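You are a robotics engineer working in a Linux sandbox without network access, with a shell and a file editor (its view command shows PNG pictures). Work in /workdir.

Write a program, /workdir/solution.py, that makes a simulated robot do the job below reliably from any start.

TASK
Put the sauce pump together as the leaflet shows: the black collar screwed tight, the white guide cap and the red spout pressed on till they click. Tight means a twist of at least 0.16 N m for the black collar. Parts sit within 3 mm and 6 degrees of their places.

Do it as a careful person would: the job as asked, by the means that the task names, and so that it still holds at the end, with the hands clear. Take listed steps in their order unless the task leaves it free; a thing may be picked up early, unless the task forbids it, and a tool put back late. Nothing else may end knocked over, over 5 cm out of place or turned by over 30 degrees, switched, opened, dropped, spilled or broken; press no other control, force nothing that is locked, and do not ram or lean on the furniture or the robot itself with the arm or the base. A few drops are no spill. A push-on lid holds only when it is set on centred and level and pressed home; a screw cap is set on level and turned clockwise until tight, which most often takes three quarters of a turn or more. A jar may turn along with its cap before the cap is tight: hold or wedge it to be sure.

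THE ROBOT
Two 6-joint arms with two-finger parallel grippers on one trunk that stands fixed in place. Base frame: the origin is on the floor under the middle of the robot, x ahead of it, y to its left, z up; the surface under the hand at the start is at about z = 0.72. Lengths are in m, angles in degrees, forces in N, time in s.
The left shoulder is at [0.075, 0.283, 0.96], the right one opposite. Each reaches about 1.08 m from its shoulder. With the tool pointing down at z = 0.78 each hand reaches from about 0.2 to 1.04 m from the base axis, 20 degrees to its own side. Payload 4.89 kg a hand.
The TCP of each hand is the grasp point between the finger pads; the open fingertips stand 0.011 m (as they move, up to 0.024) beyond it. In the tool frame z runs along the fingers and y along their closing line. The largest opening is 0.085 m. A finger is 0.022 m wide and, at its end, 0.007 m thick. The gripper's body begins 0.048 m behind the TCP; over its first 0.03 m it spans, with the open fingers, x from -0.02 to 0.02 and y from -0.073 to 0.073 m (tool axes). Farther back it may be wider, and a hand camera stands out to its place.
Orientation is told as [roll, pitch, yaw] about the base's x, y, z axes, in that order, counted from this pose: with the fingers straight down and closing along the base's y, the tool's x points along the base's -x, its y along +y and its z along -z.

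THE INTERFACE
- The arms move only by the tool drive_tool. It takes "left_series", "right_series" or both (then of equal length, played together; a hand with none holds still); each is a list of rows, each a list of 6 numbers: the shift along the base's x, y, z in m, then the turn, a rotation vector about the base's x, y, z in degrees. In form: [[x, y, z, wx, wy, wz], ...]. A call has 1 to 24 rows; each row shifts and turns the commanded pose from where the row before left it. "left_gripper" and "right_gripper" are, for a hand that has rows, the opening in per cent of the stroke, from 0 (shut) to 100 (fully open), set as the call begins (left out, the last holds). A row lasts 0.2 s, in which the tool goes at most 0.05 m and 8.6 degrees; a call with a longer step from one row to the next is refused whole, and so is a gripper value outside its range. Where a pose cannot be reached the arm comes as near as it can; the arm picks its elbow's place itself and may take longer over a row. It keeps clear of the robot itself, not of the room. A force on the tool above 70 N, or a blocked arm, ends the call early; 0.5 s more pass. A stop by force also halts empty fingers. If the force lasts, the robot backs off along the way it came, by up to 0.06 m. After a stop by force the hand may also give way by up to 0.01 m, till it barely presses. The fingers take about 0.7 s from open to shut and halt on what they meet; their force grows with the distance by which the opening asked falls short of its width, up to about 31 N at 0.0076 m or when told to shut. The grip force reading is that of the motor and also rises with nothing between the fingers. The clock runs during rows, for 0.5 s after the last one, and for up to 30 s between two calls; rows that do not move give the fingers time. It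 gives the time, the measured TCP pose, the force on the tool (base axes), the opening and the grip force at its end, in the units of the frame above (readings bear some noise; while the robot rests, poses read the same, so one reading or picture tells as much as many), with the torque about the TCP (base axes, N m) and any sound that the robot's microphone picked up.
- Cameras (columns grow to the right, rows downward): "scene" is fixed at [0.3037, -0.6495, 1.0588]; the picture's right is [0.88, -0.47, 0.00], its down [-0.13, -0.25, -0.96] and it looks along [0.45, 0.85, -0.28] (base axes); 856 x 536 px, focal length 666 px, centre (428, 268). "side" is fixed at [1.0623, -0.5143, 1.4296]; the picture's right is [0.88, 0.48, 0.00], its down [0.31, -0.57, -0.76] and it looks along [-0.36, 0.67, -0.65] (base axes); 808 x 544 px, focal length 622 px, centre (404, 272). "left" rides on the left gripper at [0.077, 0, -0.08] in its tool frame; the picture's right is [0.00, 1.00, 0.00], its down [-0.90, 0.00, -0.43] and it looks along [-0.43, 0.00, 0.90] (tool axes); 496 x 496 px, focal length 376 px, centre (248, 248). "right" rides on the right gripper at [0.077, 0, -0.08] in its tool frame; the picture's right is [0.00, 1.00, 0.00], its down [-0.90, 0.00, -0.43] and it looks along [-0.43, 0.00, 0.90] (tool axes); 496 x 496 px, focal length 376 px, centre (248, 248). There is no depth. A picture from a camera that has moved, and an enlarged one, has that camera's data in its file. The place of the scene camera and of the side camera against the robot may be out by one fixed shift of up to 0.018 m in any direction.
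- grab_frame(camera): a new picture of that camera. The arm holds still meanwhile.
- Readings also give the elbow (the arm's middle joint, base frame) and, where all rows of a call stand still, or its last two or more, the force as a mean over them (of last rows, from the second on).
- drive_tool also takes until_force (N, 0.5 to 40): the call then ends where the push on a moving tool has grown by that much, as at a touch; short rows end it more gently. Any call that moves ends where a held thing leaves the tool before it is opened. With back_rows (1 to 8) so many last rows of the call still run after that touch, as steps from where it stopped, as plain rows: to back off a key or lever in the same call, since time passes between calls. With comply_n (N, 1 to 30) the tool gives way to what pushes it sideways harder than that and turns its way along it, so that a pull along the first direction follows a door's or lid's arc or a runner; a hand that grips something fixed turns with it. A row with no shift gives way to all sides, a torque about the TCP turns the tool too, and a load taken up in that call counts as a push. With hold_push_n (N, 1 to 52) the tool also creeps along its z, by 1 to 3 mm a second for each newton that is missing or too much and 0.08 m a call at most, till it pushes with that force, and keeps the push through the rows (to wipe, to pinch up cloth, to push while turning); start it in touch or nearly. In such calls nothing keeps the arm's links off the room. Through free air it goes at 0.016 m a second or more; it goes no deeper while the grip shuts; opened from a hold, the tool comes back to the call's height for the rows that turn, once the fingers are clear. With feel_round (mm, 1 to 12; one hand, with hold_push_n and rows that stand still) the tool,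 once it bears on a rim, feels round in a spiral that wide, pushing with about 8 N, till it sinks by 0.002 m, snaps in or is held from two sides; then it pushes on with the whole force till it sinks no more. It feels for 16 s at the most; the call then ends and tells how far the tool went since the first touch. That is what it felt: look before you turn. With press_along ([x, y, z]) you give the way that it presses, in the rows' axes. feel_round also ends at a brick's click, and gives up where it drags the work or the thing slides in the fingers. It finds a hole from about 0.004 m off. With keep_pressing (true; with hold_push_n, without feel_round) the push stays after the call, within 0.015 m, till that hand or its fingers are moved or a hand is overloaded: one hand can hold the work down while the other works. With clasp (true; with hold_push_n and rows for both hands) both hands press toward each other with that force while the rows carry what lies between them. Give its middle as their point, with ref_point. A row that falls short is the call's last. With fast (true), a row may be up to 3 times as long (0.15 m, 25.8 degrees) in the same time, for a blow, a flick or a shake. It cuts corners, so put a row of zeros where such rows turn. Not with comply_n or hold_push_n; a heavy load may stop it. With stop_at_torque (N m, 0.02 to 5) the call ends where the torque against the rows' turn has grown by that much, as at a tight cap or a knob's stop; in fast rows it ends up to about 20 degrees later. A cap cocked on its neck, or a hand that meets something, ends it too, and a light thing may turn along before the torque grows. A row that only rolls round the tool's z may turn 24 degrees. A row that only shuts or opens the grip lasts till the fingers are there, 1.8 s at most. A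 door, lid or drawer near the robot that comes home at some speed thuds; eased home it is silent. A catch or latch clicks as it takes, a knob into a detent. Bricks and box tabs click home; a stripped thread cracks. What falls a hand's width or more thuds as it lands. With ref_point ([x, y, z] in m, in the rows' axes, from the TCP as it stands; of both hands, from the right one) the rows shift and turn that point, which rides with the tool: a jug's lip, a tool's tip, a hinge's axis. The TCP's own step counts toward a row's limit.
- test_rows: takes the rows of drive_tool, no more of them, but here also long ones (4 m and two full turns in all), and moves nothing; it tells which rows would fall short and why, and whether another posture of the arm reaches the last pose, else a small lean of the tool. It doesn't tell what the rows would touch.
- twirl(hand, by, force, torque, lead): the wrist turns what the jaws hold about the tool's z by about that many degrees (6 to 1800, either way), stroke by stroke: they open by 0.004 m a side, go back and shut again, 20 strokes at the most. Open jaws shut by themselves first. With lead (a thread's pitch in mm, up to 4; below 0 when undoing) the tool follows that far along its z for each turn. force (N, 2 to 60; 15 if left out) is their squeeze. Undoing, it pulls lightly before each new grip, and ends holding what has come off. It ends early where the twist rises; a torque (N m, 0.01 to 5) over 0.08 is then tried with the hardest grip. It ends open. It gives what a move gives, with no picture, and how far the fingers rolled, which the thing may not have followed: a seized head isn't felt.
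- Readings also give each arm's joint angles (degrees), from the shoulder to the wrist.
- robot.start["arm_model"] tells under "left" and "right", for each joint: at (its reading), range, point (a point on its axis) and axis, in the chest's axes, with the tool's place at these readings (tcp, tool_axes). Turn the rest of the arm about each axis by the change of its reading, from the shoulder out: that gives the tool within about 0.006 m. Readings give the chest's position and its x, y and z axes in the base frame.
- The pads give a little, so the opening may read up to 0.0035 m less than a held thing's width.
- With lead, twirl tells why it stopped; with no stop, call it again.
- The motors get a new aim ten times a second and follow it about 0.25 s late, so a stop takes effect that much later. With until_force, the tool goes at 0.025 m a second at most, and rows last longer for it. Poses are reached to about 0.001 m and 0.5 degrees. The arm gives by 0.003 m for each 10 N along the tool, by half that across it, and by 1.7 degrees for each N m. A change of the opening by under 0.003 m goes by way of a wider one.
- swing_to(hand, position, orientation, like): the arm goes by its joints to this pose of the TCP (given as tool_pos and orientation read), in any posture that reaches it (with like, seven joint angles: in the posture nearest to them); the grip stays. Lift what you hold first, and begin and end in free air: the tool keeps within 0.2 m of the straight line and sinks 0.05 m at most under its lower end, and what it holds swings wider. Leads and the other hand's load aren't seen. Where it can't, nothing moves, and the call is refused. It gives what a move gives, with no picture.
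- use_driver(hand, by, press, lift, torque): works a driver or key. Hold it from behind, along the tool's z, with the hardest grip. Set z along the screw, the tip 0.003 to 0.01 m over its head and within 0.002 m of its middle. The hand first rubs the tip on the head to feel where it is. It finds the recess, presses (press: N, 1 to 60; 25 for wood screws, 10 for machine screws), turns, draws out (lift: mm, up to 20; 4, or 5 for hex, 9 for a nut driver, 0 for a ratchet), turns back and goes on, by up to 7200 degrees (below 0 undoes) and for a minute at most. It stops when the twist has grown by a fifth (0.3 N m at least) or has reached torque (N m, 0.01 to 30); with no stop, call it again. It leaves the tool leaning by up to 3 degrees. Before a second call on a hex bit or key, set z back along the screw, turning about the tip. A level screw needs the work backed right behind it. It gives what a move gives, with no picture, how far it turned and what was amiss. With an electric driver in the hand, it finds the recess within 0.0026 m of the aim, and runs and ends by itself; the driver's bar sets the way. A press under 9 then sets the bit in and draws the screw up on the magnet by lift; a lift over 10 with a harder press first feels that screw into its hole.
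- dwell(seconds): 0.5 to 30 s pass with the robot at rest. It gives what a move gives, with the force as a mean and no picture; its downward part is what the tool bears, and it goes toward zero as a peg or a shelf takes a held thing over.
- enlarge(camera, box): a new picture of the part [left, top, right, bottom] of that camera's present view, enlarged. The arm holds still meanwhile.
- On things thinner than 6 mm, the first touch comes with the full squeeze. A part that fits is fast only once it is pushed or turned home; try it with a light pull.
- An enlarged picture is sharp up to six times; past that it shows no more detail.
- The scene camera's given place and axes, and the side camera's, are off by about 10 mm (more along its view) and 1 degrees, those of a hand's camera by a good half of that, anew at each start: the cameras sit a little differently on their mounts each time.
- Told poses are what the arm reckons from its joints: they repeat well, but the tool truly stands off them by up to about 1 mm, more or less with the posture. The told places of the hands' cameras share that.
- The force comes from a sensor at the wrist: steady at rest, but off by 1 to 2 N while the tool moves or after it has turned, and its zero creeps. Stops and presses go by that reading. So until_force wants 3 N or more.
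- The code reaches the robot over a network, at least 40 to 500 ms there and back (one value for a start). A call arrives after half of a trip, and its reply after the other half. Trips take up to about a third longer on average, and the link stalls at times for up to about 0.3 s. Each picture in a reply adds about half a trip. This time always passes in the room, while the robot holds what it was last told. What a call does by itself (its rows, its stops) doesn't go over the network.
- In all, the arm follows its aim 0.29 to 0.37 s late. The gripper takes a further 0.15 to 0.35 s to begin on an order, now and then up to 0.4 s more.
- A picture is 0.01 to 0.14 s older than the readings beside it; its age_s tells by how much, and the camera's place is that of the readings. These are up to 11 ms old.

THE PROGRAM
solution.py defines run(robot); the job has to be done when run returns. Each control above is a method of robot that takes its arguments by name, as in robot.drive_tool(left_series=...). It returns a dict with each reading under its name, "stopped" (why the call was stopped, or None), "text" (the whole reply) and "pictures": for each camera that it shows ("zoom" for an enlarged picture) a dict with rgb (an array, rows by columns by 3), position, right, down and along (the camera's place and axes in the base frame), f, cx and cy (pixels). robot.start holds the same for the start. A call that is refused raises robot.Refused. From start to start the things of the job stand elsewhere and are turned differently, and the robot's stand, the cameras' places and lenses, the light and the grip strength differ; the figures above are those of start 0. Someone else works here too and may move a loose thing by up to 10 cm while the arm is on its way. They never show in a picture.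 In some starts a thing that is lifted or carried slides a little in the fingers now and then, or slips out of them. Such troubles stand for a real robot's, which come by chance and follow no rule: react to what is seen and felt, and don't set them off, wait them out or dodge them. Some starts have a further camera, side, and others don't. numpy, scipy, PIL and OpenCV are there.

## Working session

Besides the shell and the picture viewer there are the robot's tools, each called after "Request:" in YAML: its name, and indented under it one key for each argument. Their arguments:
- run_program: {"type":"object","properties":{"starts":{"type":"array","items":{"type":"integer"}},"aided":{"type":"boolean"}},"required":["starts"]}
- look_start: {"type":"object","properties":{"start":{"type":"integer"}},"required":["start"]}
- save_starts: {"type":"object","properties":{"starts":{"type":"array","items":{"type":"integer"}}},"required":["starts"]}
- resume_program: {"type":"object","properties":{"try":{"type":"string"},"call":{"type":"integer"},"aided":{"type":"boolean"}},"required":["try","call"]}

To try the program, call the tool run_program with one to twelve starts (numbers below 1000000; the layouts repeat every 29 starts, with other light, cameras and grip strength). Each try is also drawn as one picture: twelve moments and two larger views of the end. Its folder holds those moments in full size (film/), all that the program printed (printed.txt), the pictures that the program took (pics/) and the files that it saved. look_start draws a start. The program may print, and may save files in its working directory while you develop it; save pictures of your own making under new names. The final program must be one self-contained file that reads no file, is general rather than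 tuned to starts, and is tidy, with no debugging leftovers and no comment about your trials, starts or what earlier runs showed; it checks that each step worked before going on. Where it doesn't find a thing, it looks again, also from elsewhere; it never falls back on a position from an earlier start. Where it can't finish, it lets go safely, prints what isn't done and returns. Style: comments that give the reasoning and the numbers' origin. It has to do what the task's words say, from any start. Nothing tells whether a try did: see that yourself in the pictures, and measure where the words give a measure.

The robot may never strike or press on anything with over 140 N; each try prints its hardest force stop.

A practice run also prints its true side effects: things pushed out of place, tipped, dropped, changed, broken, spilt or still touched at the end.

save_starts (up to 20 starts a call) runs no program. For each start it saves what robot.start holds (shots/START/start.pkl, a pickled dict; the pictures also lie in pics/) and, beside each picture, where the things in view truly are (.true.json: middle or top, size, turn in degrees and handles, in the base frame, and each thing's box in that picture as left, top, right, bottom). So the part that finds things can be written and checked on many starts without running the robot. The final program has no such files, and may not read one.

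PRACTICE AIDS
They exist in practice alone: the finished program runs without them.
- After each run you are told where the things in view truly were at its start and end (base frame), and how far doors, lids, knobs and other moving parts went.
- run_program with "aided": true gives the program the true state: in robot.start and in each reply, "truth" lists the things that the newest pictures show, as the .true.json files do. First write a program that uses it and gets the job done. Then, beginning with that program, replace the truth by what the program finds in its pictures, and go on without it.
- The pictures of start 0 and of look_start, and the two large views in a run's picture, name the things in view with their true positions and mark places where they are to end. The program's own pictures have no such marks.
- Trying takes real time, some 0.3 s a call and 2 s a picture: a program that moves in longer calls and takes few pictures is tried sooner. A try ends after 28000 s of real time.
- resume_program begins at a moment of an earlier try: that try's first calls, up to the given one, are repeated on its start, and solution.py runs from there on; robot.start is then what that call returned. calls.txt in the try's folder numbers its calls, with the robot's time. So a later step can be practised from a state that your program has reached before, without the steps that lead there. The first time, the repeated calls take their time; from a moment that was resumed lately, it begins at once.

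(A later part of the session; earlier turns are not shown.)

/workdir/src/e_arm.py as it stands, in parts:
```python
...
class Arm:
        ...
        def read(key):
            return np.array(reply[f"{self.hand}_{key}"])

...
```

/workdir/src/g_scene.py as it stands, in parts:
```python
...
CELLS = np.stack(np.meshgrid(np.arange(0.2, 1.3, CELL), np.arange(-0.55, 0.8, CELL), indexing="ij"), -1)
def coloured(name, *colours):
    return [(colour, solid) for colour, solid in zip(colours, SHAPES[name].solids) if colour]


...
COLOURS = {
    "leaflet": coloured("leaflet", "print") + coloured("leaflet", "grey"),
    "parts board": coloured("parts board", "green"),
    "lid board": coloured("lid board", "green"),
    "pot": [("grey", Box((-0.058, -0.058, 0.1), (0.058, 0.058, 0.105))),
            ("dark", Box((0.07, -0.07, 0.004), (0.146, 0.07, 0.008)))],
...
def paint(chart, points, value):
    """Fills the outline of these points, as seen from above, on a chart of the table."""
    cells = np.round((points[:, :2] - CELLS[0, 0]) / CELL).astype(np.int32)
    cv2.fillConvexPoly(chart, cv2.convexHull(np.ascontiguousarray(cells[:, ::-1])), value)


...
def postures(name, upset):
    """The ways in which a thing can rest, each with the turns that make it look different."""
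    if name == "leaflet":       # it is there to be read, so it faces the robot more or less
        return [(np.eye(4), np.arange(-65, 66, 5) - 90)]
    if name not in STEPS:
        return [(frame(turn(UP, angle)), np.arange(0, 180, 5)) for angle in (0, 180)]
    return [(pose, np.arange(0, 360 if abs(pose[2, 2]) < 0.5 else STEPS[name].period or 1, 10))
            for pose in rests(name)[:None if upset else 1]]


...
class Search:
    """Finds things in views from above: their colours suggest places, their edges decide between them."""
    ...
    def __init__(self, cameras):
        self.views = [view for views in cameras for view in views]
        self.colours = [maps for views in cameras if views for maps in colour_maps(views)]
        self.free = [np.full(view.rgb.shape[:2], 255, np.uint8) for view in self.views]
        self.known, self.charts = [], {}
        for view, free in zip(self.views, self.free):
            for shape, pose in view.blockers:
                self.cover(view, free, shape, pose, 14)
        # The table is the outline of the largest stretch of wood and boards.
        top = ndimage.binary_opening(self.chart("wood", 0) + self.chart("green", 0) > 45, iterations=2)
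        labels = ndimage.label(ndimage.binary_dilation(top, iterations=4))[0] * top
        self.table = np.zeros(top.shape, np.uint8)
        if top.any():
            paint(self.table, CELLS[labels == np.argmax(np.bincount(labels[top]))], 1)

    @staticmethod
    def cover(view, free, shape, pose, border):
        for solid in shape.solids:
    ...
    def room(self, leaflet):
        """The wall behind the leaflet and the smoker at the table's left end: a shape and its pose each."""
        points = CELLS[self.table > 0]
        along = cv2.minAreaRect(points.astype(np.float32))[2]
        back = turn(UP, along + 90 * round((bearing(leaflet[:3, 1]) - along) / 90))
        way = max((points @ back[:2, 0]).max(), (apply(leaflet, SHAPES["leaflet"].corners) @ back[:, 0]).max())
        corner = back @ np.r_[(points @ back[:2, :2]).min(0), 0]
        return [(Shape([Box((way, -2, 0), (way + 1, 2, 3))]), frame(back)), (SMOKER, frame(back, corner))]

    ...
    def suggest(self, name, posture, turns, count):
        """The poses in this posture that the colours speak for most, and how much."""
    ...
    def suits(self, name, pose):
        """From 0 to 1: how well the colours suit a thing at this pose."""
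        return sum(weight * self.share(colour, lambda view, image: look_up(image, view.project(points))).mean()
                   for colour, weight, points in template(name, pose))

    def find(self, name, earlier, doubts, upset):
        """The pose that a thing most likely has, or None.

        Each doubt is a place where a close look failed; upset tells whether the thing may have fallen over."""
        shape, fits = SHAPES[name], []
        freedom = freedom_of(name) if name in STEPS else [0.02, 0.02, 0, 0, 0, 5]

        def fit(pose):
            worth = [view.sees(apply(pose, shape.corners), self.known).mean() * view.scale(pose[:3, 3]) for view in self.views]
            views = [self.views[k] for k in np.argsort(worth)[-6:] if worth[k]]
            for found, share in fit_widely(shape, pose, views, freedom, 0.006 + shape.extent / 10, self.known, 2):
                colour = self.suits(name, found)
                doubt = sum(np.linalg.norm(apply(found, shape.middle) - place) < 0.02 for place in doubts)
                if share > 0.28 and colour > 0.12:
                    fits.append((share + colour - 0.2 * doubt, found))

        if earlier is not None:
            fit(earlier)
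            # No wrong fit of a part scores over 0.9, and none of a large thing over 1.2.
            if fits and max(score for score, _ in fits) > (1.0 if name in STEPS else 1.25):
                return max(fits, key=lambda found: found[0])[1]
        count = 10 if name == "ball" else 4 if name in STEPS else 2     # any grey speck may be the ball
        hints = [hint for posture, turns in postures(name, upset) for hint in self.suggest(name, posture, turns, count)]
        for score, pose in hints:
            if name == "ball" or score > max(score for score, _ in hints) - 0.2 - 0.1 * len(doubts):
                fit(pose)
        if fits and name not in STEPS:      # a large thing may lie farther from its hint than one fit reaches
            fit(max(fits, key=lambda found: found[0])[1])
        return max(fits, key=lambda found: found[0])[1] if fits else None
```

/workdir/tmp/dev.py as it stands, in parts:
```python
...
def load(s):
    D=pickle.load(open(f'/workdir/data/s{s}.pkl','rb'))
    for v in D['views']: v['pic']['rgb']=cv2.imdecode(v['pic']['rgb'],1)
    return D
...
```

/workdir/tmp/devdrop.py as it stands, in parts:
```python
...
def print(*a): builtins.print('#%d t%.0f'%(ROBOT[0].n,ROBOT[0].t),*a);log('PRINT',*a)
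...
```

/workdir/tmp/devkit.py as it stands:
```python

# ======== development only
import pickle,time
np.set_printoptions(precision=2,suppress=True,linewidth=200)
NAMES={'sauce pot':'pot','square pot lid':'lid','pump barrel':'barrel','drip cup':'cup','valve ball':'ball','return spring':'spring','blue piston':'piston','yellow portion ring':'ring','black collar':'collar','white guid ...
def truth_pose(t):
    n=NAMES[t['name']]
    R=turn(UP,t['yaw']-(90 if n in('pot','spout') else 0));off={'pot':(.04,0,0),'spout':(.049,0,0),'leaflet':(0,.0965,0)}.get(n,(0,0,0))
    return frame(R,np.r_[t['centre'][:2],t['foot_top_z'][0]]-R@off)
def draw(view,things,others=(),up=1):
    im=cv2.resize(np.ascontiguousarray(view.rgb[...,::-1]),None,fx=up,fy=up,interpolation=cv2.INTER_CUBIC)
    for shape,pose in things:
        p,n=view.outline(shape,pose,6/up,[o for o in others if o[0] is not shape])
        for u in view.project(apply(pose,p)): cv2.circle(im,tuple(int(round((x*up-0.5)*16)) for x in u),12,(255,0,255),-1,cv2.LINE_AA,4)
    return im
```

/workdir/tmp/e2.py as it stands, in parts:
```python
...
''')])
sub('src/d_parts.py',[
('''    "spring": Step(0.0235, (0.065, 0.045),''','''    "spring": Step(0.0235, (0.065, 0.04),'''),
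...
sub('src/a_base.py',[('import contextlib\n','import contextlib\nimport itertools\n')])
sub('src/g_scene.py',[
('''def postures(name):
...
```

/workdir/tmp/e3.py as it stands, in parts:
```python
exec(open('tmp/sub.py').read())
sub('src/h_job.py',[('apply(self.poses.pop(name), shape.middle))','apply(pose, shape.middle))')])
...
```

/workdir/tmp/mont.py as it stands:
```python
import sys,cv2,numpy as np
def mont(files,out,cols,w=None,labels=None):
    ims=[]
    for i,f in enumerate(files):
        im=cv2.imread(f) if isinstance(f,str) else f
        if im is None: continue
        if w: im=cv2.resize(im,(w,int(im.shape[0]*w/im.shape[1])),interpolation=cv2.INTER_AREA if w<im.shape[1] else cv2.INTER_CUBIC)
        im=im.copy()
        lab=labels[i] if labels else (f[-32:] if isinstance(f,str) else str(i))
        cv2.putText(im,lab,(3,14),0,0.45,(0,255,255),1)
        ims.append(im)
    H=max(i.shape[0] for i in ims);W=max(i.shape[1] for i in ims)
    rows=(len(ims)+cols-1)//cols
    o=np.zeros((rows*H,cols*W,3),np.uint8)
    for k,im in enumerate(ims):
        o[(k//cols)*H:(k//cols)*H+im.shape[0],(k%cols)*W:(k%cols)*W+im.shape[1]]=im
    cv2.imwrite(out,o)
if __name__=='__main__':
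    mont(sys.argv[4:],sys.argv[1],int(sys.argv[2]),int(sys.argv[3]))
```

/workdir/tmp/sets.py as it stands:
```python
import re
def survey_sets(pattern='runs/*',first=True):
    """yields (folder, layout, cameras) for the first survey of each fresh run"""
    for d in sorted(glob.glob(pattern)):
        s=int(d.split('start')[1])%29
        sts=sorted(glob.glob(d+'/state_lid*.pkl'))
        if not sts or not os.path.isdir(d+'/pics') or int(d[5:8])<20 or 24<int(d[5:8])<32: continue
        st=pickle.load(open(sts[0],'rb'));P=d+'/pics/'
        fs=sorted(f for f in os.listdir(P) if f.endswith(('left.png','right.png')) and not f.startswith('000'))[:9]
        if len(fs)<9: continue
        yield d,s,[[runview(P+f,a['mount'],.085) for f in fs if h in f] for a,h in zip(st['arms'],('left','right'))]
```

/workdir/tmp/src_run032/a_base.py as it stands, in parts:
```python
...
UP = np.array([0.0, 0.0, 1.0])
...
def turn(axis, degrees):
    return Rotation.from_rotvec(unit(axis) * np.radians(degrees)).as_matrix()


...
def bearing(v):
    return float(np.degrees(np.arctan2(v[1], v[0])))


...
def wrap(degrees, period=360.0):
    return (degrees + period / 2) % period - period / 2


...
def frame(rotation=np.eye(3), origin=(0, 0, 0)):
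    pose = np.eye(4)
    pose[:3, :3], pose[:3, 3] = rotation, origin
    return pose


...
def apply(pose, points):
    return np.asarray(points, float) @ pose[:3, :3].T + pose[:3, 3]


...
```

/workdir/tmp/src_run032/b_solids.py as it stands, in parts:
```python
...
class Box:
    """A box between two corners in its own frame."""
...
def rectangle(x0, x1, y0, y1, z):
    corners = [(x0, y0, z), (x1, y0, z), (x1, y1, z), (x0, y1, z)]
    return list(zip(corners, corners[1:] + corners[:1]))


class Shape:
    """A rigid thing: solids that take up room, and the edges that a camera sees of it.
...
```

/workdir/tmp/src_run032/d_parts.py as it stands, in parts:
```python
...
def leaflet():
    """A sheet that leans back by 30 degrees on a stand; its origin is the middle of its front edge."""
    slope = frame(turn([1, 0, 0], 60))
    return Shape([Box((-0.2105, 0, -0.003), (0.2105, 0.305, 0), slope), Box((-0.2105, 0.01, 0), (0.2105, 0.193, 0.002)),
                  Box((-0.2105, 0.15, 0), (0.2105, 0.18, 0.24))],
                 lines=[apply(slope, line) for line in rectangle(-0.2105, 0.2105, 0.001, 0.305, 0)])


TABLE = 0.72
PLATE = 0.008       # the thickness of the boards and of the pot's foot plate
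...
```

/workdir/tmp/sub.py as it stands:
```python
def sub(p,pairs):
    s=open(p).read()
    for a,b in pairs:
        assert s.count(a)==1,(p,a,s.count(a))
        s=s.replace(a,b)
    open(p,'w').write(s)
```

View /workdir/tmp/o.png

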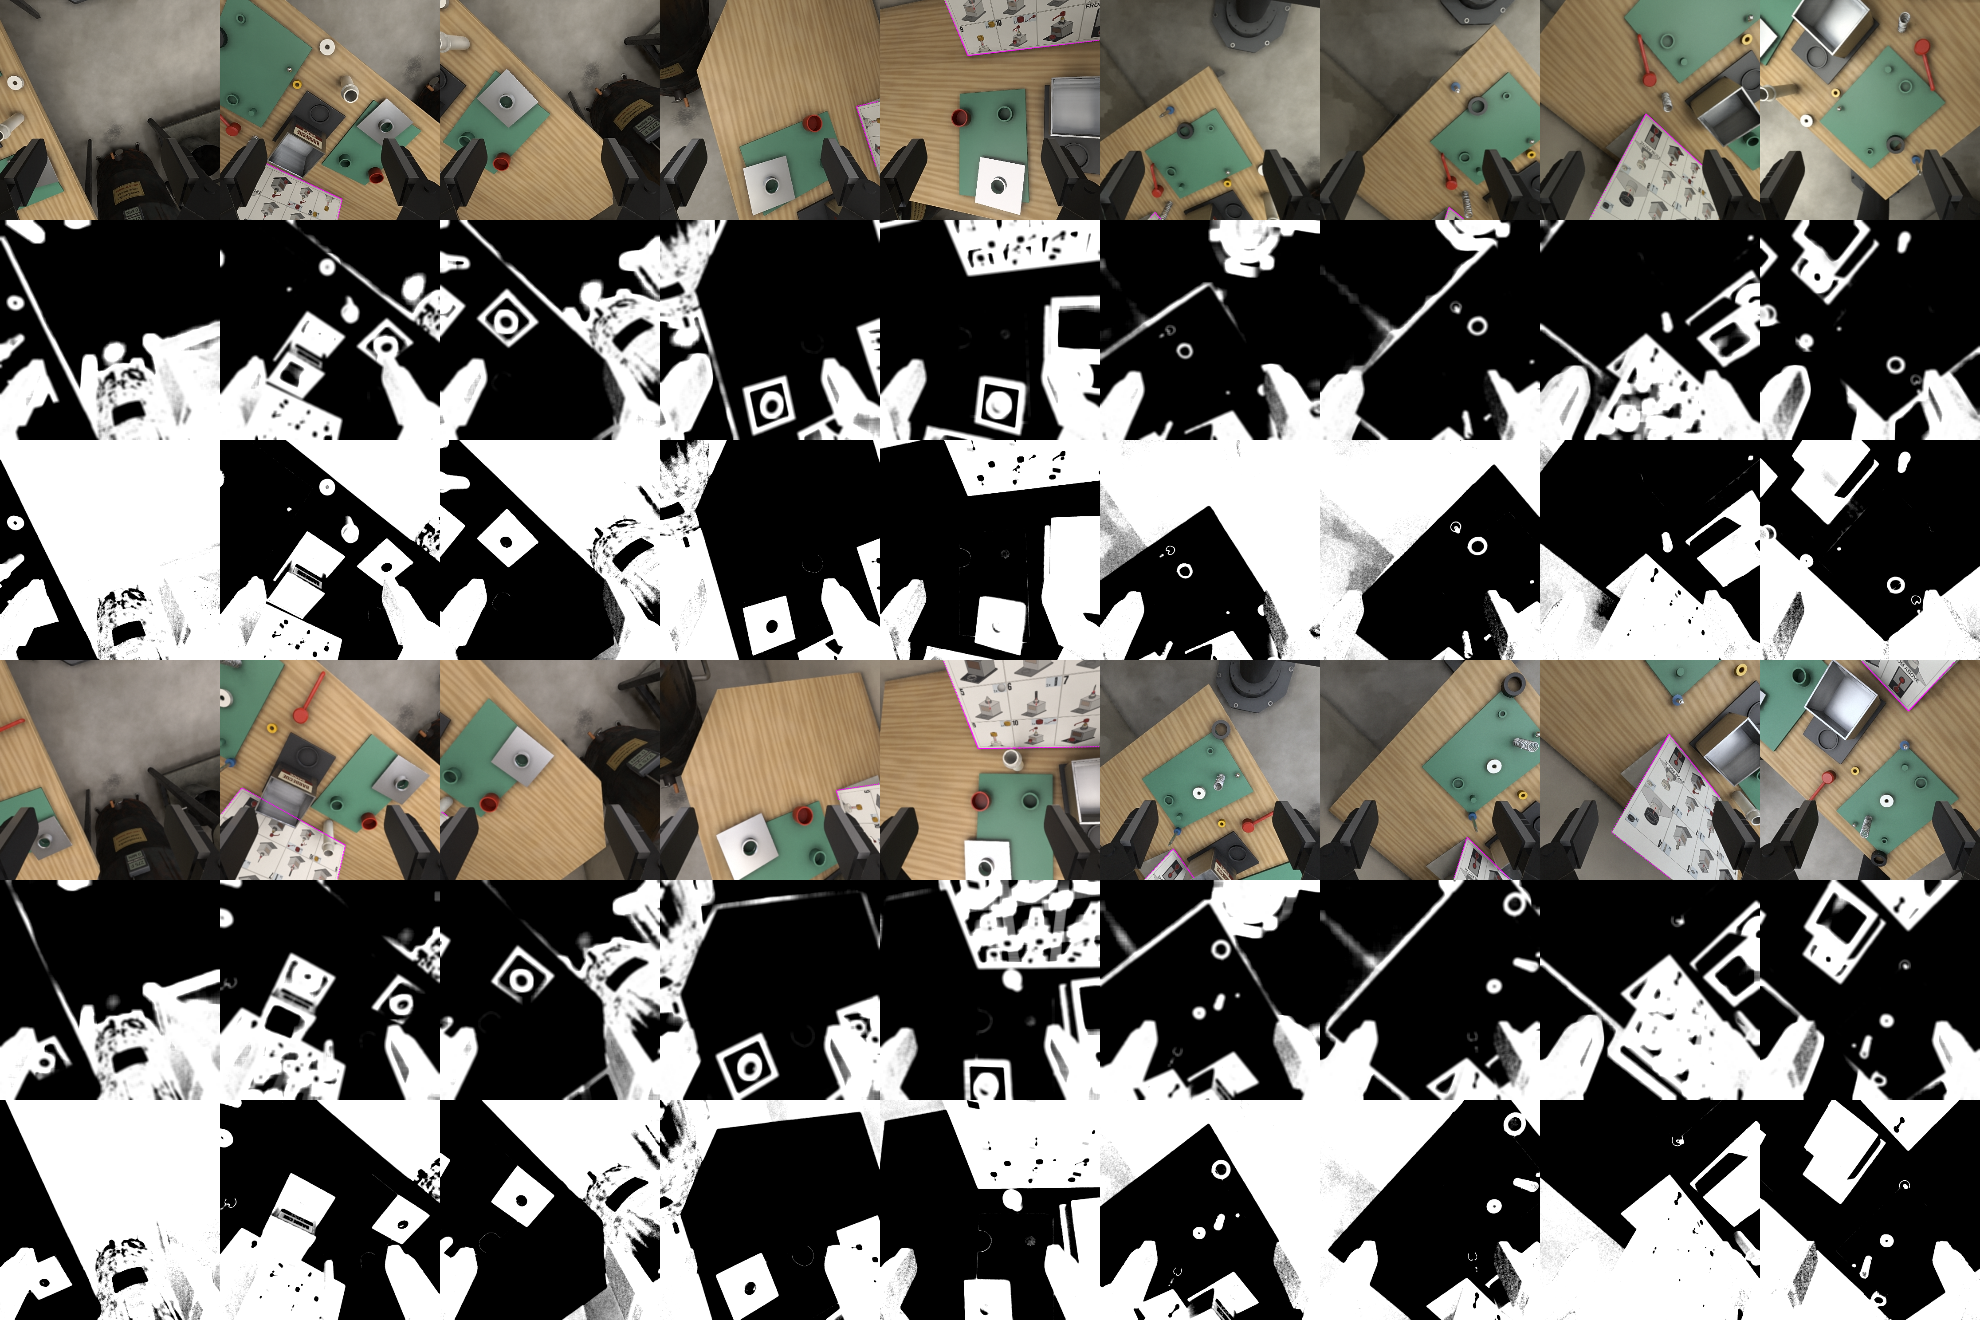

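```bash
cd /workdir; export OMP_NUM_THREADS=1 OPENBLAS_NUM_THREADS=1; cat > tmp/t48.py <<'E'
exec(open('tmp/dev.py').read());exec(open('tmp/sets.py').read())
slope=frame(turn([1,0,0],60))
VAR={'full':COLOURS['leaflet']}
for h in (.18,.1): 
    b=Box((-.2105,0,-.003),(.2105,h,0),slope);VAR[h]=[('print',b),('grey',b)]
b=Box((-.2105,0,-.003),(.2105,.15,0),slope);VAR['pale']=[('print',b),('pale',b)]
for d,s,cams in survey_sets(sys.argv[1]):
    P=pickle.load(open(f'data/p{s}.pkl','rb'))['leaflet'];S=Search(cams)
    def err(p): return '(%d,%d)'%(np.linalg.norm(p[:3,3]-P[:3,3])*1e3,wrap(bearing(p[:3,0])-bearing(P[:3,0])))
    _,size,ang=cv2.minAreaRect(CELLS[S.table>0].astype(np.float32));back=wrap(ang+90*(size[0]>size[1]),180)
    out=[]
    for k,v in VAR.items():
        COLOURS['leaflet']=v
        out.append(' '.join('%.2f%s'%(sc,err(q)) for sc,q in S.suggest('leaflet',np.eye(4),back-90+np.arange(-20,21,5),2)).ljust(26))
    print(d[5:],np.round(size,2),'%.0f'%back,' | '.join(out),flush=True)
E
(python3 tmp/t48.py 'runs/02*' > tmp/a.txt &  python3 tmp/t48.py 'runs/03*' > tmp/b.txt; wait); cat tmp/a.txt tmp/b.txt
```

```text
020_start11 [0.71 1.11] 0 0.51(19,0) 0.39(276,15)    | 0.55(32,-4) 0.36(275,-14)  | 0.58(7,0) 0.41(280,-14)    | 0.58(13,-4) 0.30(371,20)  
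020_start16 [1.2 0.7] -45 0.54(24,3) 0.30(305,-6)    | 0.60(37,8) 0.31(311,3)     | 0.61(17,3) 0.36(322,8)     | 0.61(5,-1) 0.29(300,8)    
020_start3 [1.06 0.71] 0 0.70(15,1) 0.44(281,1)     | 0.64(9,-3) 0.42(281,6)     | 0.65(9,1) 0.53(283,1)      | 0.67(10,-3) 0.38(278,-3)  
020_start30 [1.2 0.7] -45 0.50(24,1) 0.43(188,-18)   | 0.52(4,1) 0.35(329,1)      | 0.55(8,1) 0.43(305,6)      | 0.58(10,-3) 0.29(315,1)   
020_start31 [1.2 0.7] -45 0.63(21,5) 0.30(228,-14)   | 0.64(21,5) 0.29(400,-9)    | 0.64(16,0) 0.39(374,-4)    | 0.65(5,0) 0.27(246,-19)   
020_start33 [1.19 0.7 ] -45 0.56(36,0) 0.29(405,10)    | 0.60(23,5) 0.36(399,10)    | 0.62(21,0) 0.38(354,0)     | 0.63(19,0) 0.31(402,10)   
020_start43 [1.2 0.7] -45 0.66(24,1) 0.26(291,21)    | 0.63(7,1) 0.27(218,-13)    | 0.64(16,1) 0.33(504,1)     | 0.65(8,1) 0.27(217,-18)   
020_start5 [1.2 0.7] -45 0.57(22,5) 0.35(308,-19)   | 0.60(6,0) 0.32(302,-19)    | 0.60(19,0) 0.33(237,15)    | 0.64(3,0) 0.25(255,-9)    
022_start10 [1.2 0.7] -45 0.63(21,4) 0.33(407,14)    | 0.64(6,0) 0.36(381,4)      | 0.62(20,0) 0.40(373,4)     | 0.66(17,-5) 0.28(365,-20) 
022_start12 [1.2 0.7] -45 0.60(24,0) 0.34(305,10)    | 0.62(8,0) 0.30(315,-9)     | 0.60(15,0) 0.40(292,25)    | 0.65(13,-4) 0.25(465,-4)  
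022_start13 [0.71 1.11] 0 0.66(15,4) 0.36(385,24)    | 0.65(13,0) 0.37(368,0)     | 0.67(18,0) 0.41(356,-10)   | 0.70(9,0) 0.33(376,-5)    
022_start15 [1.2 0.7] -45 0.59(24,2) 0.30(388,-2)    | 0.62(37,7) 0.31(393,-2)    | 0.64(11,2) 0.38(367,2)     | 0.63(8,-2) 0.26(226,-17)  
022_start16 [1.2 0.7] -45 0.55(24,3) 0.30(307,-6)    | 0.60(37,8) 0.31(311,3)     | 0.62(17,3) 0.36(322,8)     | 0.61(5,-1) 0.29(297,8)    
022_start17 [0.71 1.11] 0 0.54(21,2) 0.36(329,7)     | 0.58(34,-7) 0.40(389,22)   | 0.62(13,2) 0.41(366,22)    | 0.63(11,-2) 0.34(384,22)  
022_start18 [1.2 0.7] -45 0.67(17,1) 0.28(351,16)    | 0.64(9,1) 0.36(356,16)     | 0.65(13,1) 0.38(349,16)    | 0.66(4,1) 0.35(350,16)    
022_start31 [1.2 0.7] -45 0.65(21,5) 0.30(228,-14)   | 0.64(25,5) 0.29(210,-19)   | 0.64(11,0) 0.38(374,-4)    | 0.64(5,0) 0.26(246,-19)   
022_start43 [1.2 0.7] -45 0.66(24,1) 0.25(294,21)    | 0.63(7,1) 0.27(218,-13)    | 0.64(16,1) 0.32(504,1)     | 0.66(8,1) 0.27(217,-18)   
022_start6 [1.2 0.7] -45 0.60(19,4) 0.27(236,-15)   | 0.60(15,4) 0.37(398,19)    | 0.62(11,4) 0.39(380,9)     | 0.63(4,0) 0.35(399,24)    
022_start7 [1.2 0.7] -45 0.54(30,0) 0.36(387,-14)   | 0.63(33,5) 0.35(375,-4)    | 0.58(17,0) 0.37(369,-14)   | 0.65(11,-4) 0.35(384,5)   
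022_start8 [1.11 0.7 ] 0 0.63(22,0) 0.44(376,0)     | 0.62(20,-4) 0.45(360,-4)   | 0.65(13,0) 0.55(356,-4)    | 0.67(12,-4) 0.39(364,0)   
024_start29 [1.11 0.71] 0 0.65(22,-1) 0.28(354,-1)   | 0.64(18,-6) 0.29(355,-1)   | 0.63(20,-1) 0.38(415,-1)   | 0.69(13,-1) 0.30(331,23)  
024_start30 [1.2 0.7] -45 0.49(20,1) 0.43(188,-18)   | 0.51(4,1) 0.35(321,1)      | 0.55(8,1) 0.43(308,6)      | 0.58(10,-3) 0.30(176,-18) 
024_start32 [1.06 0.7 ] 0 0.69(15,1) 0.45(277,1)     | 0.63(9,-3) 0.42(281,6)     | 0.65(9,1) 0.53(279,1)      | 0.68(5,-3) 0.37(278,-3)   
024_start34 [1.2 0.7] -45 0.59(17,5) 0.36(308,-19)   | 0.62(25,5) 0.32(308,-19)   | 0.61(19,0) 0.32(237,15)    | 0.63(6,0) 0.29(204,-14)   
024_start35 [1.2 0.7] -45 0.61(19,4) 0.28(384,9)     | 0.59(15,4) 0.39(381,9)     | 0.62(12,4) 0.40(382,9)     | 0.61(4,0) 0.32(388,24)    
024_start37 [1.11 0.71] 0 0.64(21,0) 0.42(372,0)     | 0.62(21,-4) 0.44(355,0)    | 0.65(17,0) 0.52(362,-4)    | 0.69(15,-4) 0.37(363,-4)  
024_start39 [1.2 0.7] -45 0.59(17,4) 0.32(405,14)    | 0.60(31,9) 0.36(379,4)     | 0.64(14,4) 0.39(373,4)     | 0.63(10,-5) 0.28(369,-20) 
024_start41 [1.2 0.7] -45 0.61(25,4) 0.33(305,9)     | 0.60(4,0) 0.30(315,-10)    | 0.62(13,0) 0.39(295,19)    | 0.66(14,-5) 0.27(216,-15) 
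024_start42 [1.11 0.71] 0 0.58(26,0) 0.33(385,24)    | 0.62(19,-5) 0.35(361,-5)   | 0.65(14,0) 0.40(356,-10)   | 0.67(19,-5) 0.33(376,-5)  
024_start44 [1.2 0.7] -45 0.60(24,2) 0.31(363,-2)    | 0.62(33,7) 0.30(381,7)     | 0.65(16,2) 0.39(367,2)     | 0.64(7,-2) 0.26(438,-2)   
024_start46 [0.71 1.11] 0 0.58(21,2) 0.36(345,-7)    | 0.59(30,-7) 0.40(389,22)   | 0.65(13,2) 0.41(365,22)    | 0.64(14,-2) 0.33(388,22)  
024_start48 [1.2 0.7] -45 0.61(15,1) 0.19(435,16)    | 0.64(23,6) 0.23(444,6)     | 0.65(12,1) 0.30(336,6)     | 0.64(8,1) 0.26(225,-13)   
032_start58 [1.11 0.7 ] 0 0.62(21,3) 0.29(317,-6)    | 0.65(29,-6) 0.28(377,8)    | 0.65(16,-1) 0.35(411,-1)   | 0.70(13,-1) 0.30(415,-11) 
032_start60 [1.2 0.7] -45 0.64(46,5) 0.28(252,-19)   | 0.64(25,5) 0.29(366,10)    | 0.63(10,0) 0.39(377,-4)    | 0.66(2,0) 0.25(242,-19)   
032_start61 [1.06 0.7 ] 0 0.70(18,1) 0.43(289,6)     | 0.63(9,-3) 0.43(281,6)     | 0.67(9,1) 0.53(283,1)      | 0.68(10,-3) 0.38(281,-3)  
032_start62 [1.19 0.7 ] -45 0.54(40,0) 0.28(345,5)     | 0.57(20,5) 0.36(400,10)    | 0.59(25,0) 0.37(357,-4)    | 0.61(29,-4) 0.30(401,10)  
032_start65 [1.2 0.7] -45 0.55(22,0) 0.32(387,-14)   | 0.61(38,10) 0.35(371,-4)   | 0.59(20,0) 0.35(374,-14)   | 0.62(14,-4) 0.33(384,5)   
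032_start67 [1.2 0.7] -45 0.41(80,-16) 0.35(359,-21) | 0.54(63,13) 0.34(359,18)   | 0.61(24,3) 0.37(375,-16)   | 0.57(3,-1) 0.29(355,18)   
032_start69 [0.71 1.11] 0 0.48(19,0) 0.39(281,20)    | 0.55(16,-4) 0.34(275,-19)  | 0.57(11,0) 0.40(255,20)    | 0.58(13,-4) 0.31(378,20)  
032_start70 [1.21 0.7 ] -45 0.60(20,4) 0.32(303,9)     | 0.59(16,4) 0.30(315,-10)   | 0.61(10,0) 0.38(292,24)    | 0.65(14,-5) 0.25(257,-10) 
032_start72 [1.2 0.7] -45 0.65(21,1) 0.26(316,16)    | 0.64(27,6) 0.25(221,-13)   | 0.68(12,1) 0.33(500,1)     | 0.65(11,-3) 0.30(215,-13) 
032_start74 [1.2 0.7] -45 0.54(24,3) 0.30(302,-6)    | 0.62(37,8) 0.31(310,8)     | 0.65(18,3) 0.34(193,-16)   | 0.62(4,-1) 0.28(300,8)    
032_start76 [1.2 0.7] -45 0.65(21,5) 0.28(291,10)    | 0.62(9,0) 0.36(363,15)     | 0.62(14,0) 0.38(353,15)    | 0.66(12,-4) 0.33(354,15)  
032_start77 [1.2 0.7] -45 0.63(24,1) 0.23(229,-8)    | 0.63(19,6) 0.24(443,11)    | 0.67(23,1) 0.30(336,6)     | 0.66(8,-3) 0.26(483,-3)   
```

```bash
cd /workdir; export OMP_NUM_THREADS=1 OPENBLAS_NUM_THREADS=1; python3 - <<'E'
exec(open('tmp/sub.py').read())
sub('src/g_scene.py',[("""    if name == "leaflet":       # it is there to be read, so it faces the robot more or less
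        return [(np.eye(4), np.arange(-65, 66, 5) - 90)]
""",""),
("""    "leaflet": coloured("leaflet", "print") + coloured("leaflet", "grey"),
""","""    "leaflet": [(colour, Box((-0.2105, 0, -0.003), (0.2105, 0.15, 0), LEAFLET_SLOPE))      # its top is seldom in view
                for colour in ("print", "pale")],
"""),
("""            paint(self.table, CELLS[labels == np.argmax(np.bincount(labels[top]))], 1)
""","""            paint(self.table, CELLS[labels == np.argmax(np.bincount(labels[top]))], 1)
        _, size, angle = cv2.minAreaRect(CELLS[self.table > 0].astype(np.float32))
        self.back = wrap(angle + 90 * (size[0] > size[1]), 180)     # the way from its long front edge to the wall
"""),
("""        points = CELLS[self.table > 0]
        along = cv2.minAreaRect(points.astype(np.float32))[2]
        back = turn(UP, along + 90 * round((bearing(leaflet[:3, 1]) - along) / 90))
""","""        points, back = CELLS[self.table > 0], turn(UP, self.back)
"""),
("""        hints = [hint for posture, turns in postures(name, upset) for hint in self.suggest(name, posture, turns, count)]
""","""        # The leaflet is there to be read, so it faces the table's front more or less.
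        ways = [(np.eye(4), self.back - 90 + np.arange(-30, 31, 5))] if name == "leaflet" else postures(name, upset)
        hints = [hint for posture, turns in ways for hint in self.suggest(name, posture, turns, count)]
""")])
sub('src/d_parts.py',[("""    \"\"\"A sheet that leans back by 30 degrees on a stand; its origin is the middle of its front edge.\"\"\"
    slope = frame(turn([1, 0, 0], 60))
    return Shape([Box((-0.2105, 0, -0.003), (0.2105, 0.305, 0), slope), Box((-0.2105, 0.01, 0), (0.2105, 0.193, 0.002)),
                  Box((-0.2105, 0.15, 0), (0.2105, 0.18, 0.24))],
                 lines=[apply(slope, line) for line in rectangle(-0.2105, 0.2105, 0.001, 0.305, 0)])


""","""    \"\"\"A sheet that leans back on a stand; its origin is the middle of its front edge.\"\"\"
    return Shape([Box((-0.2105, 0, -0.003), (0.2105, 0.305, 0), LEAFLET_SLOPE),
                  Box((-0.2105, 0.01, 0), (0.2105, 0.193, 0.002)), Box((-0.2105, 0.15, 0), (0.2105, 0.18, 0.24))],
                 lines=[apply(LEAFLET_SLOPE, line) for line in rectangle(-0.2105, 0.2105, 0.001, 0.305, 0)])


LEAFLET_SLOPE = frame(turn([1, 0, 0], 60))
""")])
E
cat > tmp/t48.py <<'E'
exec(open('tmp/dev.py').read());exec(open('tmp/sets.py').read())
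print(cv2.minAreaRect(np.zeros((0,2),np.float32)))
for d,s,cams in survey_sets(sys.argv[1]):
    P=pickle.load(open(f'data/p{s}.pkl','rb'))['leaflet'];S=Search(cams)
    def err(p): return '(%d,%d)'%(np.linalg.norm(p[:3,3]-P[:3,3])*1e3,wrap(bearing(p[:3,0])-bearing(P[:3,0])))
    hints=S.suggest('leaflet',np.eye(4),S.back-90+np.arange(-30,31,5),2)
    p=S.find('leaflet',None,[],False)
    print(d[5:],' '.join('%.2f%s'%(sc,err(q)) for sc,q in hints),p is not None and err(p),'%.2f'%S.suits('leaflet',P),end=' ; ',flush=True)
E
(python3 tmp/t48.py 'runs/02*' > tmp/a.txt &  python3 tmp/t48.py 'runs/03*' > tmp/b.txt; wait); cat tmp/a.txt tmp/b.txt
```

```text
((0.0, 0.0), (0.0, 0.0), 0.0)
020_start11 0.58(13,-4) 0.32(163,-29) (0,0) 0.54 ; 020_start16 0.61(5,-1) 0.29(300,8) (0,0) 0.53 ; 020_start3 0.67(10,-3) 0.38(278,-3) (0,0) 0.61 ; 020_start30 0.58(10,-3) 0.31(166,-23) (0,0) 0.50 ; 020_start31 0.65(5,0) 0.30(184,-24) (1,0) 0.63 ; 020_start33 0.63(19,0) 0.31(141,-24) (18,0) 0.52 ; 020_start43 0.65(8,1) 0.29(188,-28) (1,0) 0.59 ; 020_start5 0.64(3,0) 0.25(255,-9) (0,0) 0.60 ; 022_start10 0.66(17,-5) 0.33(158,-30) (0,0) 0.60 ; 022_start12 0.65(13,-4) 0.33(164,-24) (0,0) 0.59 ; 022_start13 0.70(9,0) 0.33(376,-5) (0,0) 0.64 ; 022_start15 0.63(8,-2) 0.30(165,-27) (0,0) 0.58 ; 022_start16 0.61(5,-1) 0.29(297,8) (0,0) 0.53 ; 022_start17 0.63(11,-2) 0.37(379,27) (0,0) 0.54 ; 022_start18 0.66(4,1) 0.36(332,21) (0,0) 0.64 ; 022_start31 0.64(5,0) 0.30(184,-24) (1,0) 0.62 ; 022_start43 0.66(8,1) 0.30(170,-23) (1,0) 0.59 ; 022_start6 0.63(4,0) 0.35(399,24) (0,0) 0.59 ; 022_start7 0.65(11,-4) 0.35(384,5) (0,0) 0.53 ; 022_start8 0.67(12,-4) 0.39(364,0) (0,0) 0.59 ; 024_start29 0.69(13,-1) 0.30(331,23) (0,0) 0.59 ; 024_start30 0.58(10,-3) 0.30(176,-18) (0,0) 0.50 ; 024_start32 0.68(5,-3) 0.37(278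,-3) (2,0) 0.61 ; 024_start34 0.63(6,0) 0.31(274,-24) (0,0) 0.61 ; 024_start35 0.61(4,0) 0.32(388,24) (1,0) 0.58 ; 024_start37 0.69(15,-4) 0.37(363,-4) (0,0) 0.58 ; 024_start39 0.63(10,-5) 0.32(165,-25) (1,0) 0.60 ; 024_start41 0.66(14,-5) 0.33(166,-25) (1,0) 0.62 ; 024_start42 0.67(19,-5) 0.33(376,-5) (1,0) 0.59 ; 024_start44 0.64(7,-2) 0.26(211,-22) (0,0) 0.57 ; 024_start46 0.64(14,-2) 0.37(375,27) (0,0) 0.56 ; 024_start48 0.64(8,1) 0.31(161,-23) (1,0) 0.61 ; ((0.0, 0.0), (0.0, 0.0), 0.0)
032_start58 0.70(13,-1) 0.30(415,-11) (2,0) 0.57 ; 032_start60 0.66(2,0) 0.29(211,-24) (1,0) 0.63 ; 032_start61 0.68(10,-3) 0.38(281,-3) (0,0) 0.61 ; 032_start62 0.61(29,-4) 0.30(401,10) (17,0) 0.47 ; 032_start65 0.62(14,-4) 0.33(156,-34) (2,0) 0.47 ; 032_start67 0.57(3,-1) 0.33(382,23) (2,0) 0.44 ; 032_start69 0.58(13,-4) 0.33(164,-29) (1,0) 0.54 ; 032_start70 0.65(14,-5) 0.25(217,-20) (0,0) 0.60 ; 032_start72 0.65(11,-3) 0.32(166,-28) (2,0) 0.59 ; 032_start74 0.62(4,-1) 0.28(300,8) (1,0) 0.54 ; 032_start76 0.66(12,-4) 0.35(332,20) (1,0) 0.60 ; 032_start77 0.66(8,-3) 0.30(182,-23) (1,0) 0.61 ; 
```

```bash
cd /workdir; grep -v "    drive" runs/032_start58/log.txt | cut -c1-260 | tail -32; echo; grep -v "    drive" runs/032_start69/log.txt | cut -c1-260 | tail -22; grep -n -B12 -A3 "missed the pot" runs/032_start62/log.txt | cut -c1-220
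```

```text
#67 t197 FIT f004 check lid share 0.40 moved [-1.3  1.3 -3.   1.2 -0.4  0.1] at [782.4 173.9 813.4] ERR [  64.3 -272.4   85.9] tilt 1 true 0 yaw -16.0 0.4s
#67 t197 FIT f005 check lid share 0.30 moved [-1.8  0.2 -1.3 -2.6  1.   0.1] at [781.9 172.8 823.1] ERR [  64.2 -272.5   95.6] tilt 3 true 0 yaw -16.1 0.5s
#67 t197 CHECK lid False
#71 t205 FIT f006 inspect lid share 0.90 moved [-0.1  0.   0.3 -0.5  0.8  0.1] at [717.5 444.9 727.9] ERR [-0.5 -1.1  0.4] tilt 0 true 0 yaw -0.1 0.7s
#71 t205 FIT f007 inspect lid share 0.90 moved [-0.  -0.  -0.1 -0.   0.   0. ] at [717.5 444.9 727.9] ERR [-0.5 -1.1  0.4] tilt 0 true 0 yaw -0.1 0.5s
#71 t205 PLAN lid ('left', 'cost 0.8 lean 0', 0.058, True) 0.2s
#73 t208 FIT f008 pick lid share 0.84 moved [ 0.4  0.1 -0.4 -0.   0.   0. ] at [717.9 445.  727.5] ERR [-0.1 -1.  -0. ] tilt 0 true 0 yaw -0.1 0.3s
#78 t219 PRINT lid: the lid slipped out of the fingers
#100 t269 SURVEY 10s {'parts board': [-3, -1, 0], 'lid board': [-1, -2, 0], 'pot': [-1, -2, 0], 'lid': [1, -1, -13], 'barrel': [-1, -1, -1], 'collar': [-3, -1, 1], 'ball': [-3, -1, 0], 'spring': [0, -1, 0], 'piston': [0, -1, 0], 'cap': [-2, -1, 2], 'ring': [-3
#100 t269 LANDED lid ([0.774, 0.31, 0.756], 'tilt', 13, 'seen at', 100, 'rel pot', [-0.052, 0.128, 0.036]) found ([0.775, 0.309, 0.743], 3)
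#104 t289 FIT f009 check lid share 0.39 moved [ 5.8 -0.9 -3.2  1.  -0.1  0. ] at [789.4 171.5 813.2] ERR [  15.4 -138.7   71.7] tilt 1 true 13 yaw -10.1 0.4s
#104 t289 FIT f010 check lid share 0.38 moved [ 9.1  6.  -5.2  1.3 -0.4 -0. ] at [792.7 178.4 819.2] ERR [  18.6 -132.    77.7] tilt 1 true 13 yaw -10.1 0.5s
#104 t289 CHECK lid False
#108 t295 FIT f011 inspect lid share 0.46 moved [ 2.2 -0.5  9.6  0.6 -9.7  0.2] at [778.4 308.7 738.3] ERR [ 1.3 -2.  -3.5] tilt 12 true 13 yaw 0.2 0.7s
#108 t295 PRINT lid: the lid is not where it was expected
#130 t347 SURVEY 11s {'parts board': [-2, -1, 0], 'lid board': [-1, -2, 0], 'pot': [-1, -2, 0], 'lid': [1, 0, -7], 'barrel': [0, -1, 0], 'collar': [-2, -1, 2], 'ball': [-3, -1, 0], 'spring': [-1, -1, 0], 'piston': [0, -1, 1], 'cap': [-1, -1, 2], 'ring': [-3, -
#130 t347 LANDED lid ([0.774, 0.31, 0.756], 'tilt', 13, 'seen at', 130, 'rel pot', [-0.052, 0.128, 0.036]) found ([0.775, 0.31, 0.749], 7)
Traceback (most recent call last):
  File "solution.py", line 2124, in run
    try: job.work()
         ~~~~~~~~^^
  File "solution.py", line 2023, in work
    if name not in self.fitted and not self.persist(name, self.fit_part, name):
                                       ~~~~~~~~~~~~^^^^^^^^^^^^^^^^^^^^^^^^^^^
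  File "solution.py", line 1999, in persist
    self.survey()
    ~~~~~~~~~~~^^
  File "solution.py", line 2153, in survey
    if DROP['count']>=3: raise SystemError('gave up on '+n)
                         ^^^^^^^^^^^^^^^^^^^^^^^^^^^^^^^^^^
SystemError: gave up on lid
#130 t347 PRINT CRASH SystemError('gave up on lid')

#90 t247 LANDED lid ([0.874, 0.172, 0.839], 'tilt', 0, 'seen at', 90, 'rel pot', [0.024, 0.008, 0.119]) found False
#94 t272 FIT f006 check lid share 0.25 moved [-0.8  1.8 -0.9  0.2  0.6 -0.1] at [897.8 178.7 815.5] ERR [24.   6.6 -9. ] tilt 1 true 0 yaw -1.7 0.4s
#94 t272 FIT f007 check lid share 0.41 moved [-6.2  2.1  7.7 -4.2  2.8 -0.1] at [892.4 179.  832.1] ERR [19.1  8.1  7.6] tilt 5 true 0 yaw -1.8 0.5s
#94 t272 CHECK lid False
#94 t272 PRINT lid: the lid is nowhere to be seen
#117 t327 SURVEY 15s {'parts board': [-1, -1, 0], 'lid board': [0, 0, 0], 'pot': [1, 0, 0], 'lid': None, 'barrel': [1, 0, 1], 'collar': [0, -1, -1], 'ball': [1, -1, 0], 'spring': [1, -1, -2], 'piston': [0, -1, -1], 'cap': [1, -2, -1], 'ring': [0, -1, -1], 'cup
#117 t327 LANDED lid ([0.874, 0.172, 0.839], 'tilt', 0, 'seen at', 117, 'rel pot', [0.024, 0.008, 0.119]) found False
Traceback (most recent call last):
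  File "solution.py", line 2124, in run
    try: job.work()
         ~~~~~~~~^^
  File "solution.py", line 2023, in work
    if name not in self.fitted and not self.persist(name, self.fit_part, name):
                                       ~~~~~~~~~~~~^^^^^^^^^^^^^^^^^^^^^^^^^^^
  File "solution.py", line 1999, in persist
    self.survey()
    ~~~~~~~~~~~^^
  File "solution.py", line 2153, in survey
    if DROP['count']>=3: raise SystemError('gave up on '+n)
                         ^^^^^^^^^^^^^^^^^^^^^^^^^^^^^^^^^^
SystemError: gave up on lid
#117 t327 PRINT CRASH SystemError('gave up on lid')
12-#20 t50     drive r 9 {'right_gripper': 100.0} [0.5002, -0.2205, 1.0996] F [-0.2, -0.1, -0.2] T [0.02, 0.0, -0.02] o 0.0851 
13-#22 t53     drive r 10 {'right_gripper': 100.0} [0.7802, -0.1806, 1.0999] F [-0.2, -0.3, 0.3] T [0.05, -0.02, -0.01] o 0.0851 
14-#24 t58     drive r 22 {'right_gripper': 100.0} [0.7011, -0.0791, 1.1001] F [-2.4, -0.7, 0.0] T [0.0, -0.27, 0.05] o 0.0851 
15-#25 t58 SURVEY 27s {'parts board': [0, 0, 0], 'lid board': [-1, 1, 0], 'pot': [-1, 0, 0], 'lid': [0, -1, 0], 'barrel': [-1, -1, 0], 'collar': [0, 0, -1], 'ball': [1, 1, 0], 'spring': [0, -1, 0], 'piston': [0, 0, 0], '
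16-#26 t94     drive r 24  [0.4474, -0.4099, 1.109] F [-0.4, -0.2, 0.0] T [0.05, -0.01, -0.02] o 0.0851 
17-#27 t96     drive r 3  [0.4201, -0.4192, 1.0999] F [0.1, -0.5, -0.3] T [0.07, 0.04, 0.0] o 0.0851 
18-#28 t100     drive l 18 {'left_gripper': 29.4} [0.8167, 0.0543, 0.9287] F [0.8, 0.1, -1.3] T [-0.08, 0.01, -0.04] o 0.0256 
19-#29 t100 FIT f001 measure_pot pot share 0.86 moved [ 0.2 -0.1 -1.   0.  -0.   0. ] at [870.8  83.8 719. ] ERR [-0.3  0.2 -0.5] tilt 0 true 0 yaw -0.2 0.5s
20-#30 t102     drive l 2  [0.8167, 0.0547, 0.8588] F [0.6, -0.1, -0.5] T [-0.05, 0.0, -0.01] o 0.0256 
21-#31 t104     drive l 7 {'until_force': 5} [0.8163, 0.0547, 0.8281] F [-0.7, -0.2, -0.5] T [0.01, -0.12, 0.03] o 0.0256 
22-#32 t106     drive l 1 {'left_gripper': 0.0} [0.8163, 0.0547, 0.8281] F [0.0, -0.6, -1.0] T [0.05, -0.03, 0.02] o 0.0 
23-#33 t108     drive l 7  [0.8164, 0.0549, 0.9283] F [-0.1, 0.2, -1.4] T [-0.08, -0.08, -0.01] o 0.0 
24:#33 t108 PRINT looking round: the fingers missed the pot's wall
25-#34 t109     drive l 1 {'left_gripper': 9.4} [0.8164, 0.0549, 0.9284] F [-0.4, 0.4, -1.5] T [-0.12, -0.12, 0.0] o 0.008 
26-#35 t111     drive l 5  [0.8162, 0.0548, 1.0002] F [-0.6, 0.0, -0.9] T [-0.02, -0.12, 0.0] o 0.008 
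27-#36 t115     drive l 15 {'left_gripper': 100.0} [0.4903, 0.3871, 1.1202] F [-1.8, -0.7, 1.1] T [0.16, -0.2, -0.01] o 0.0848 
```

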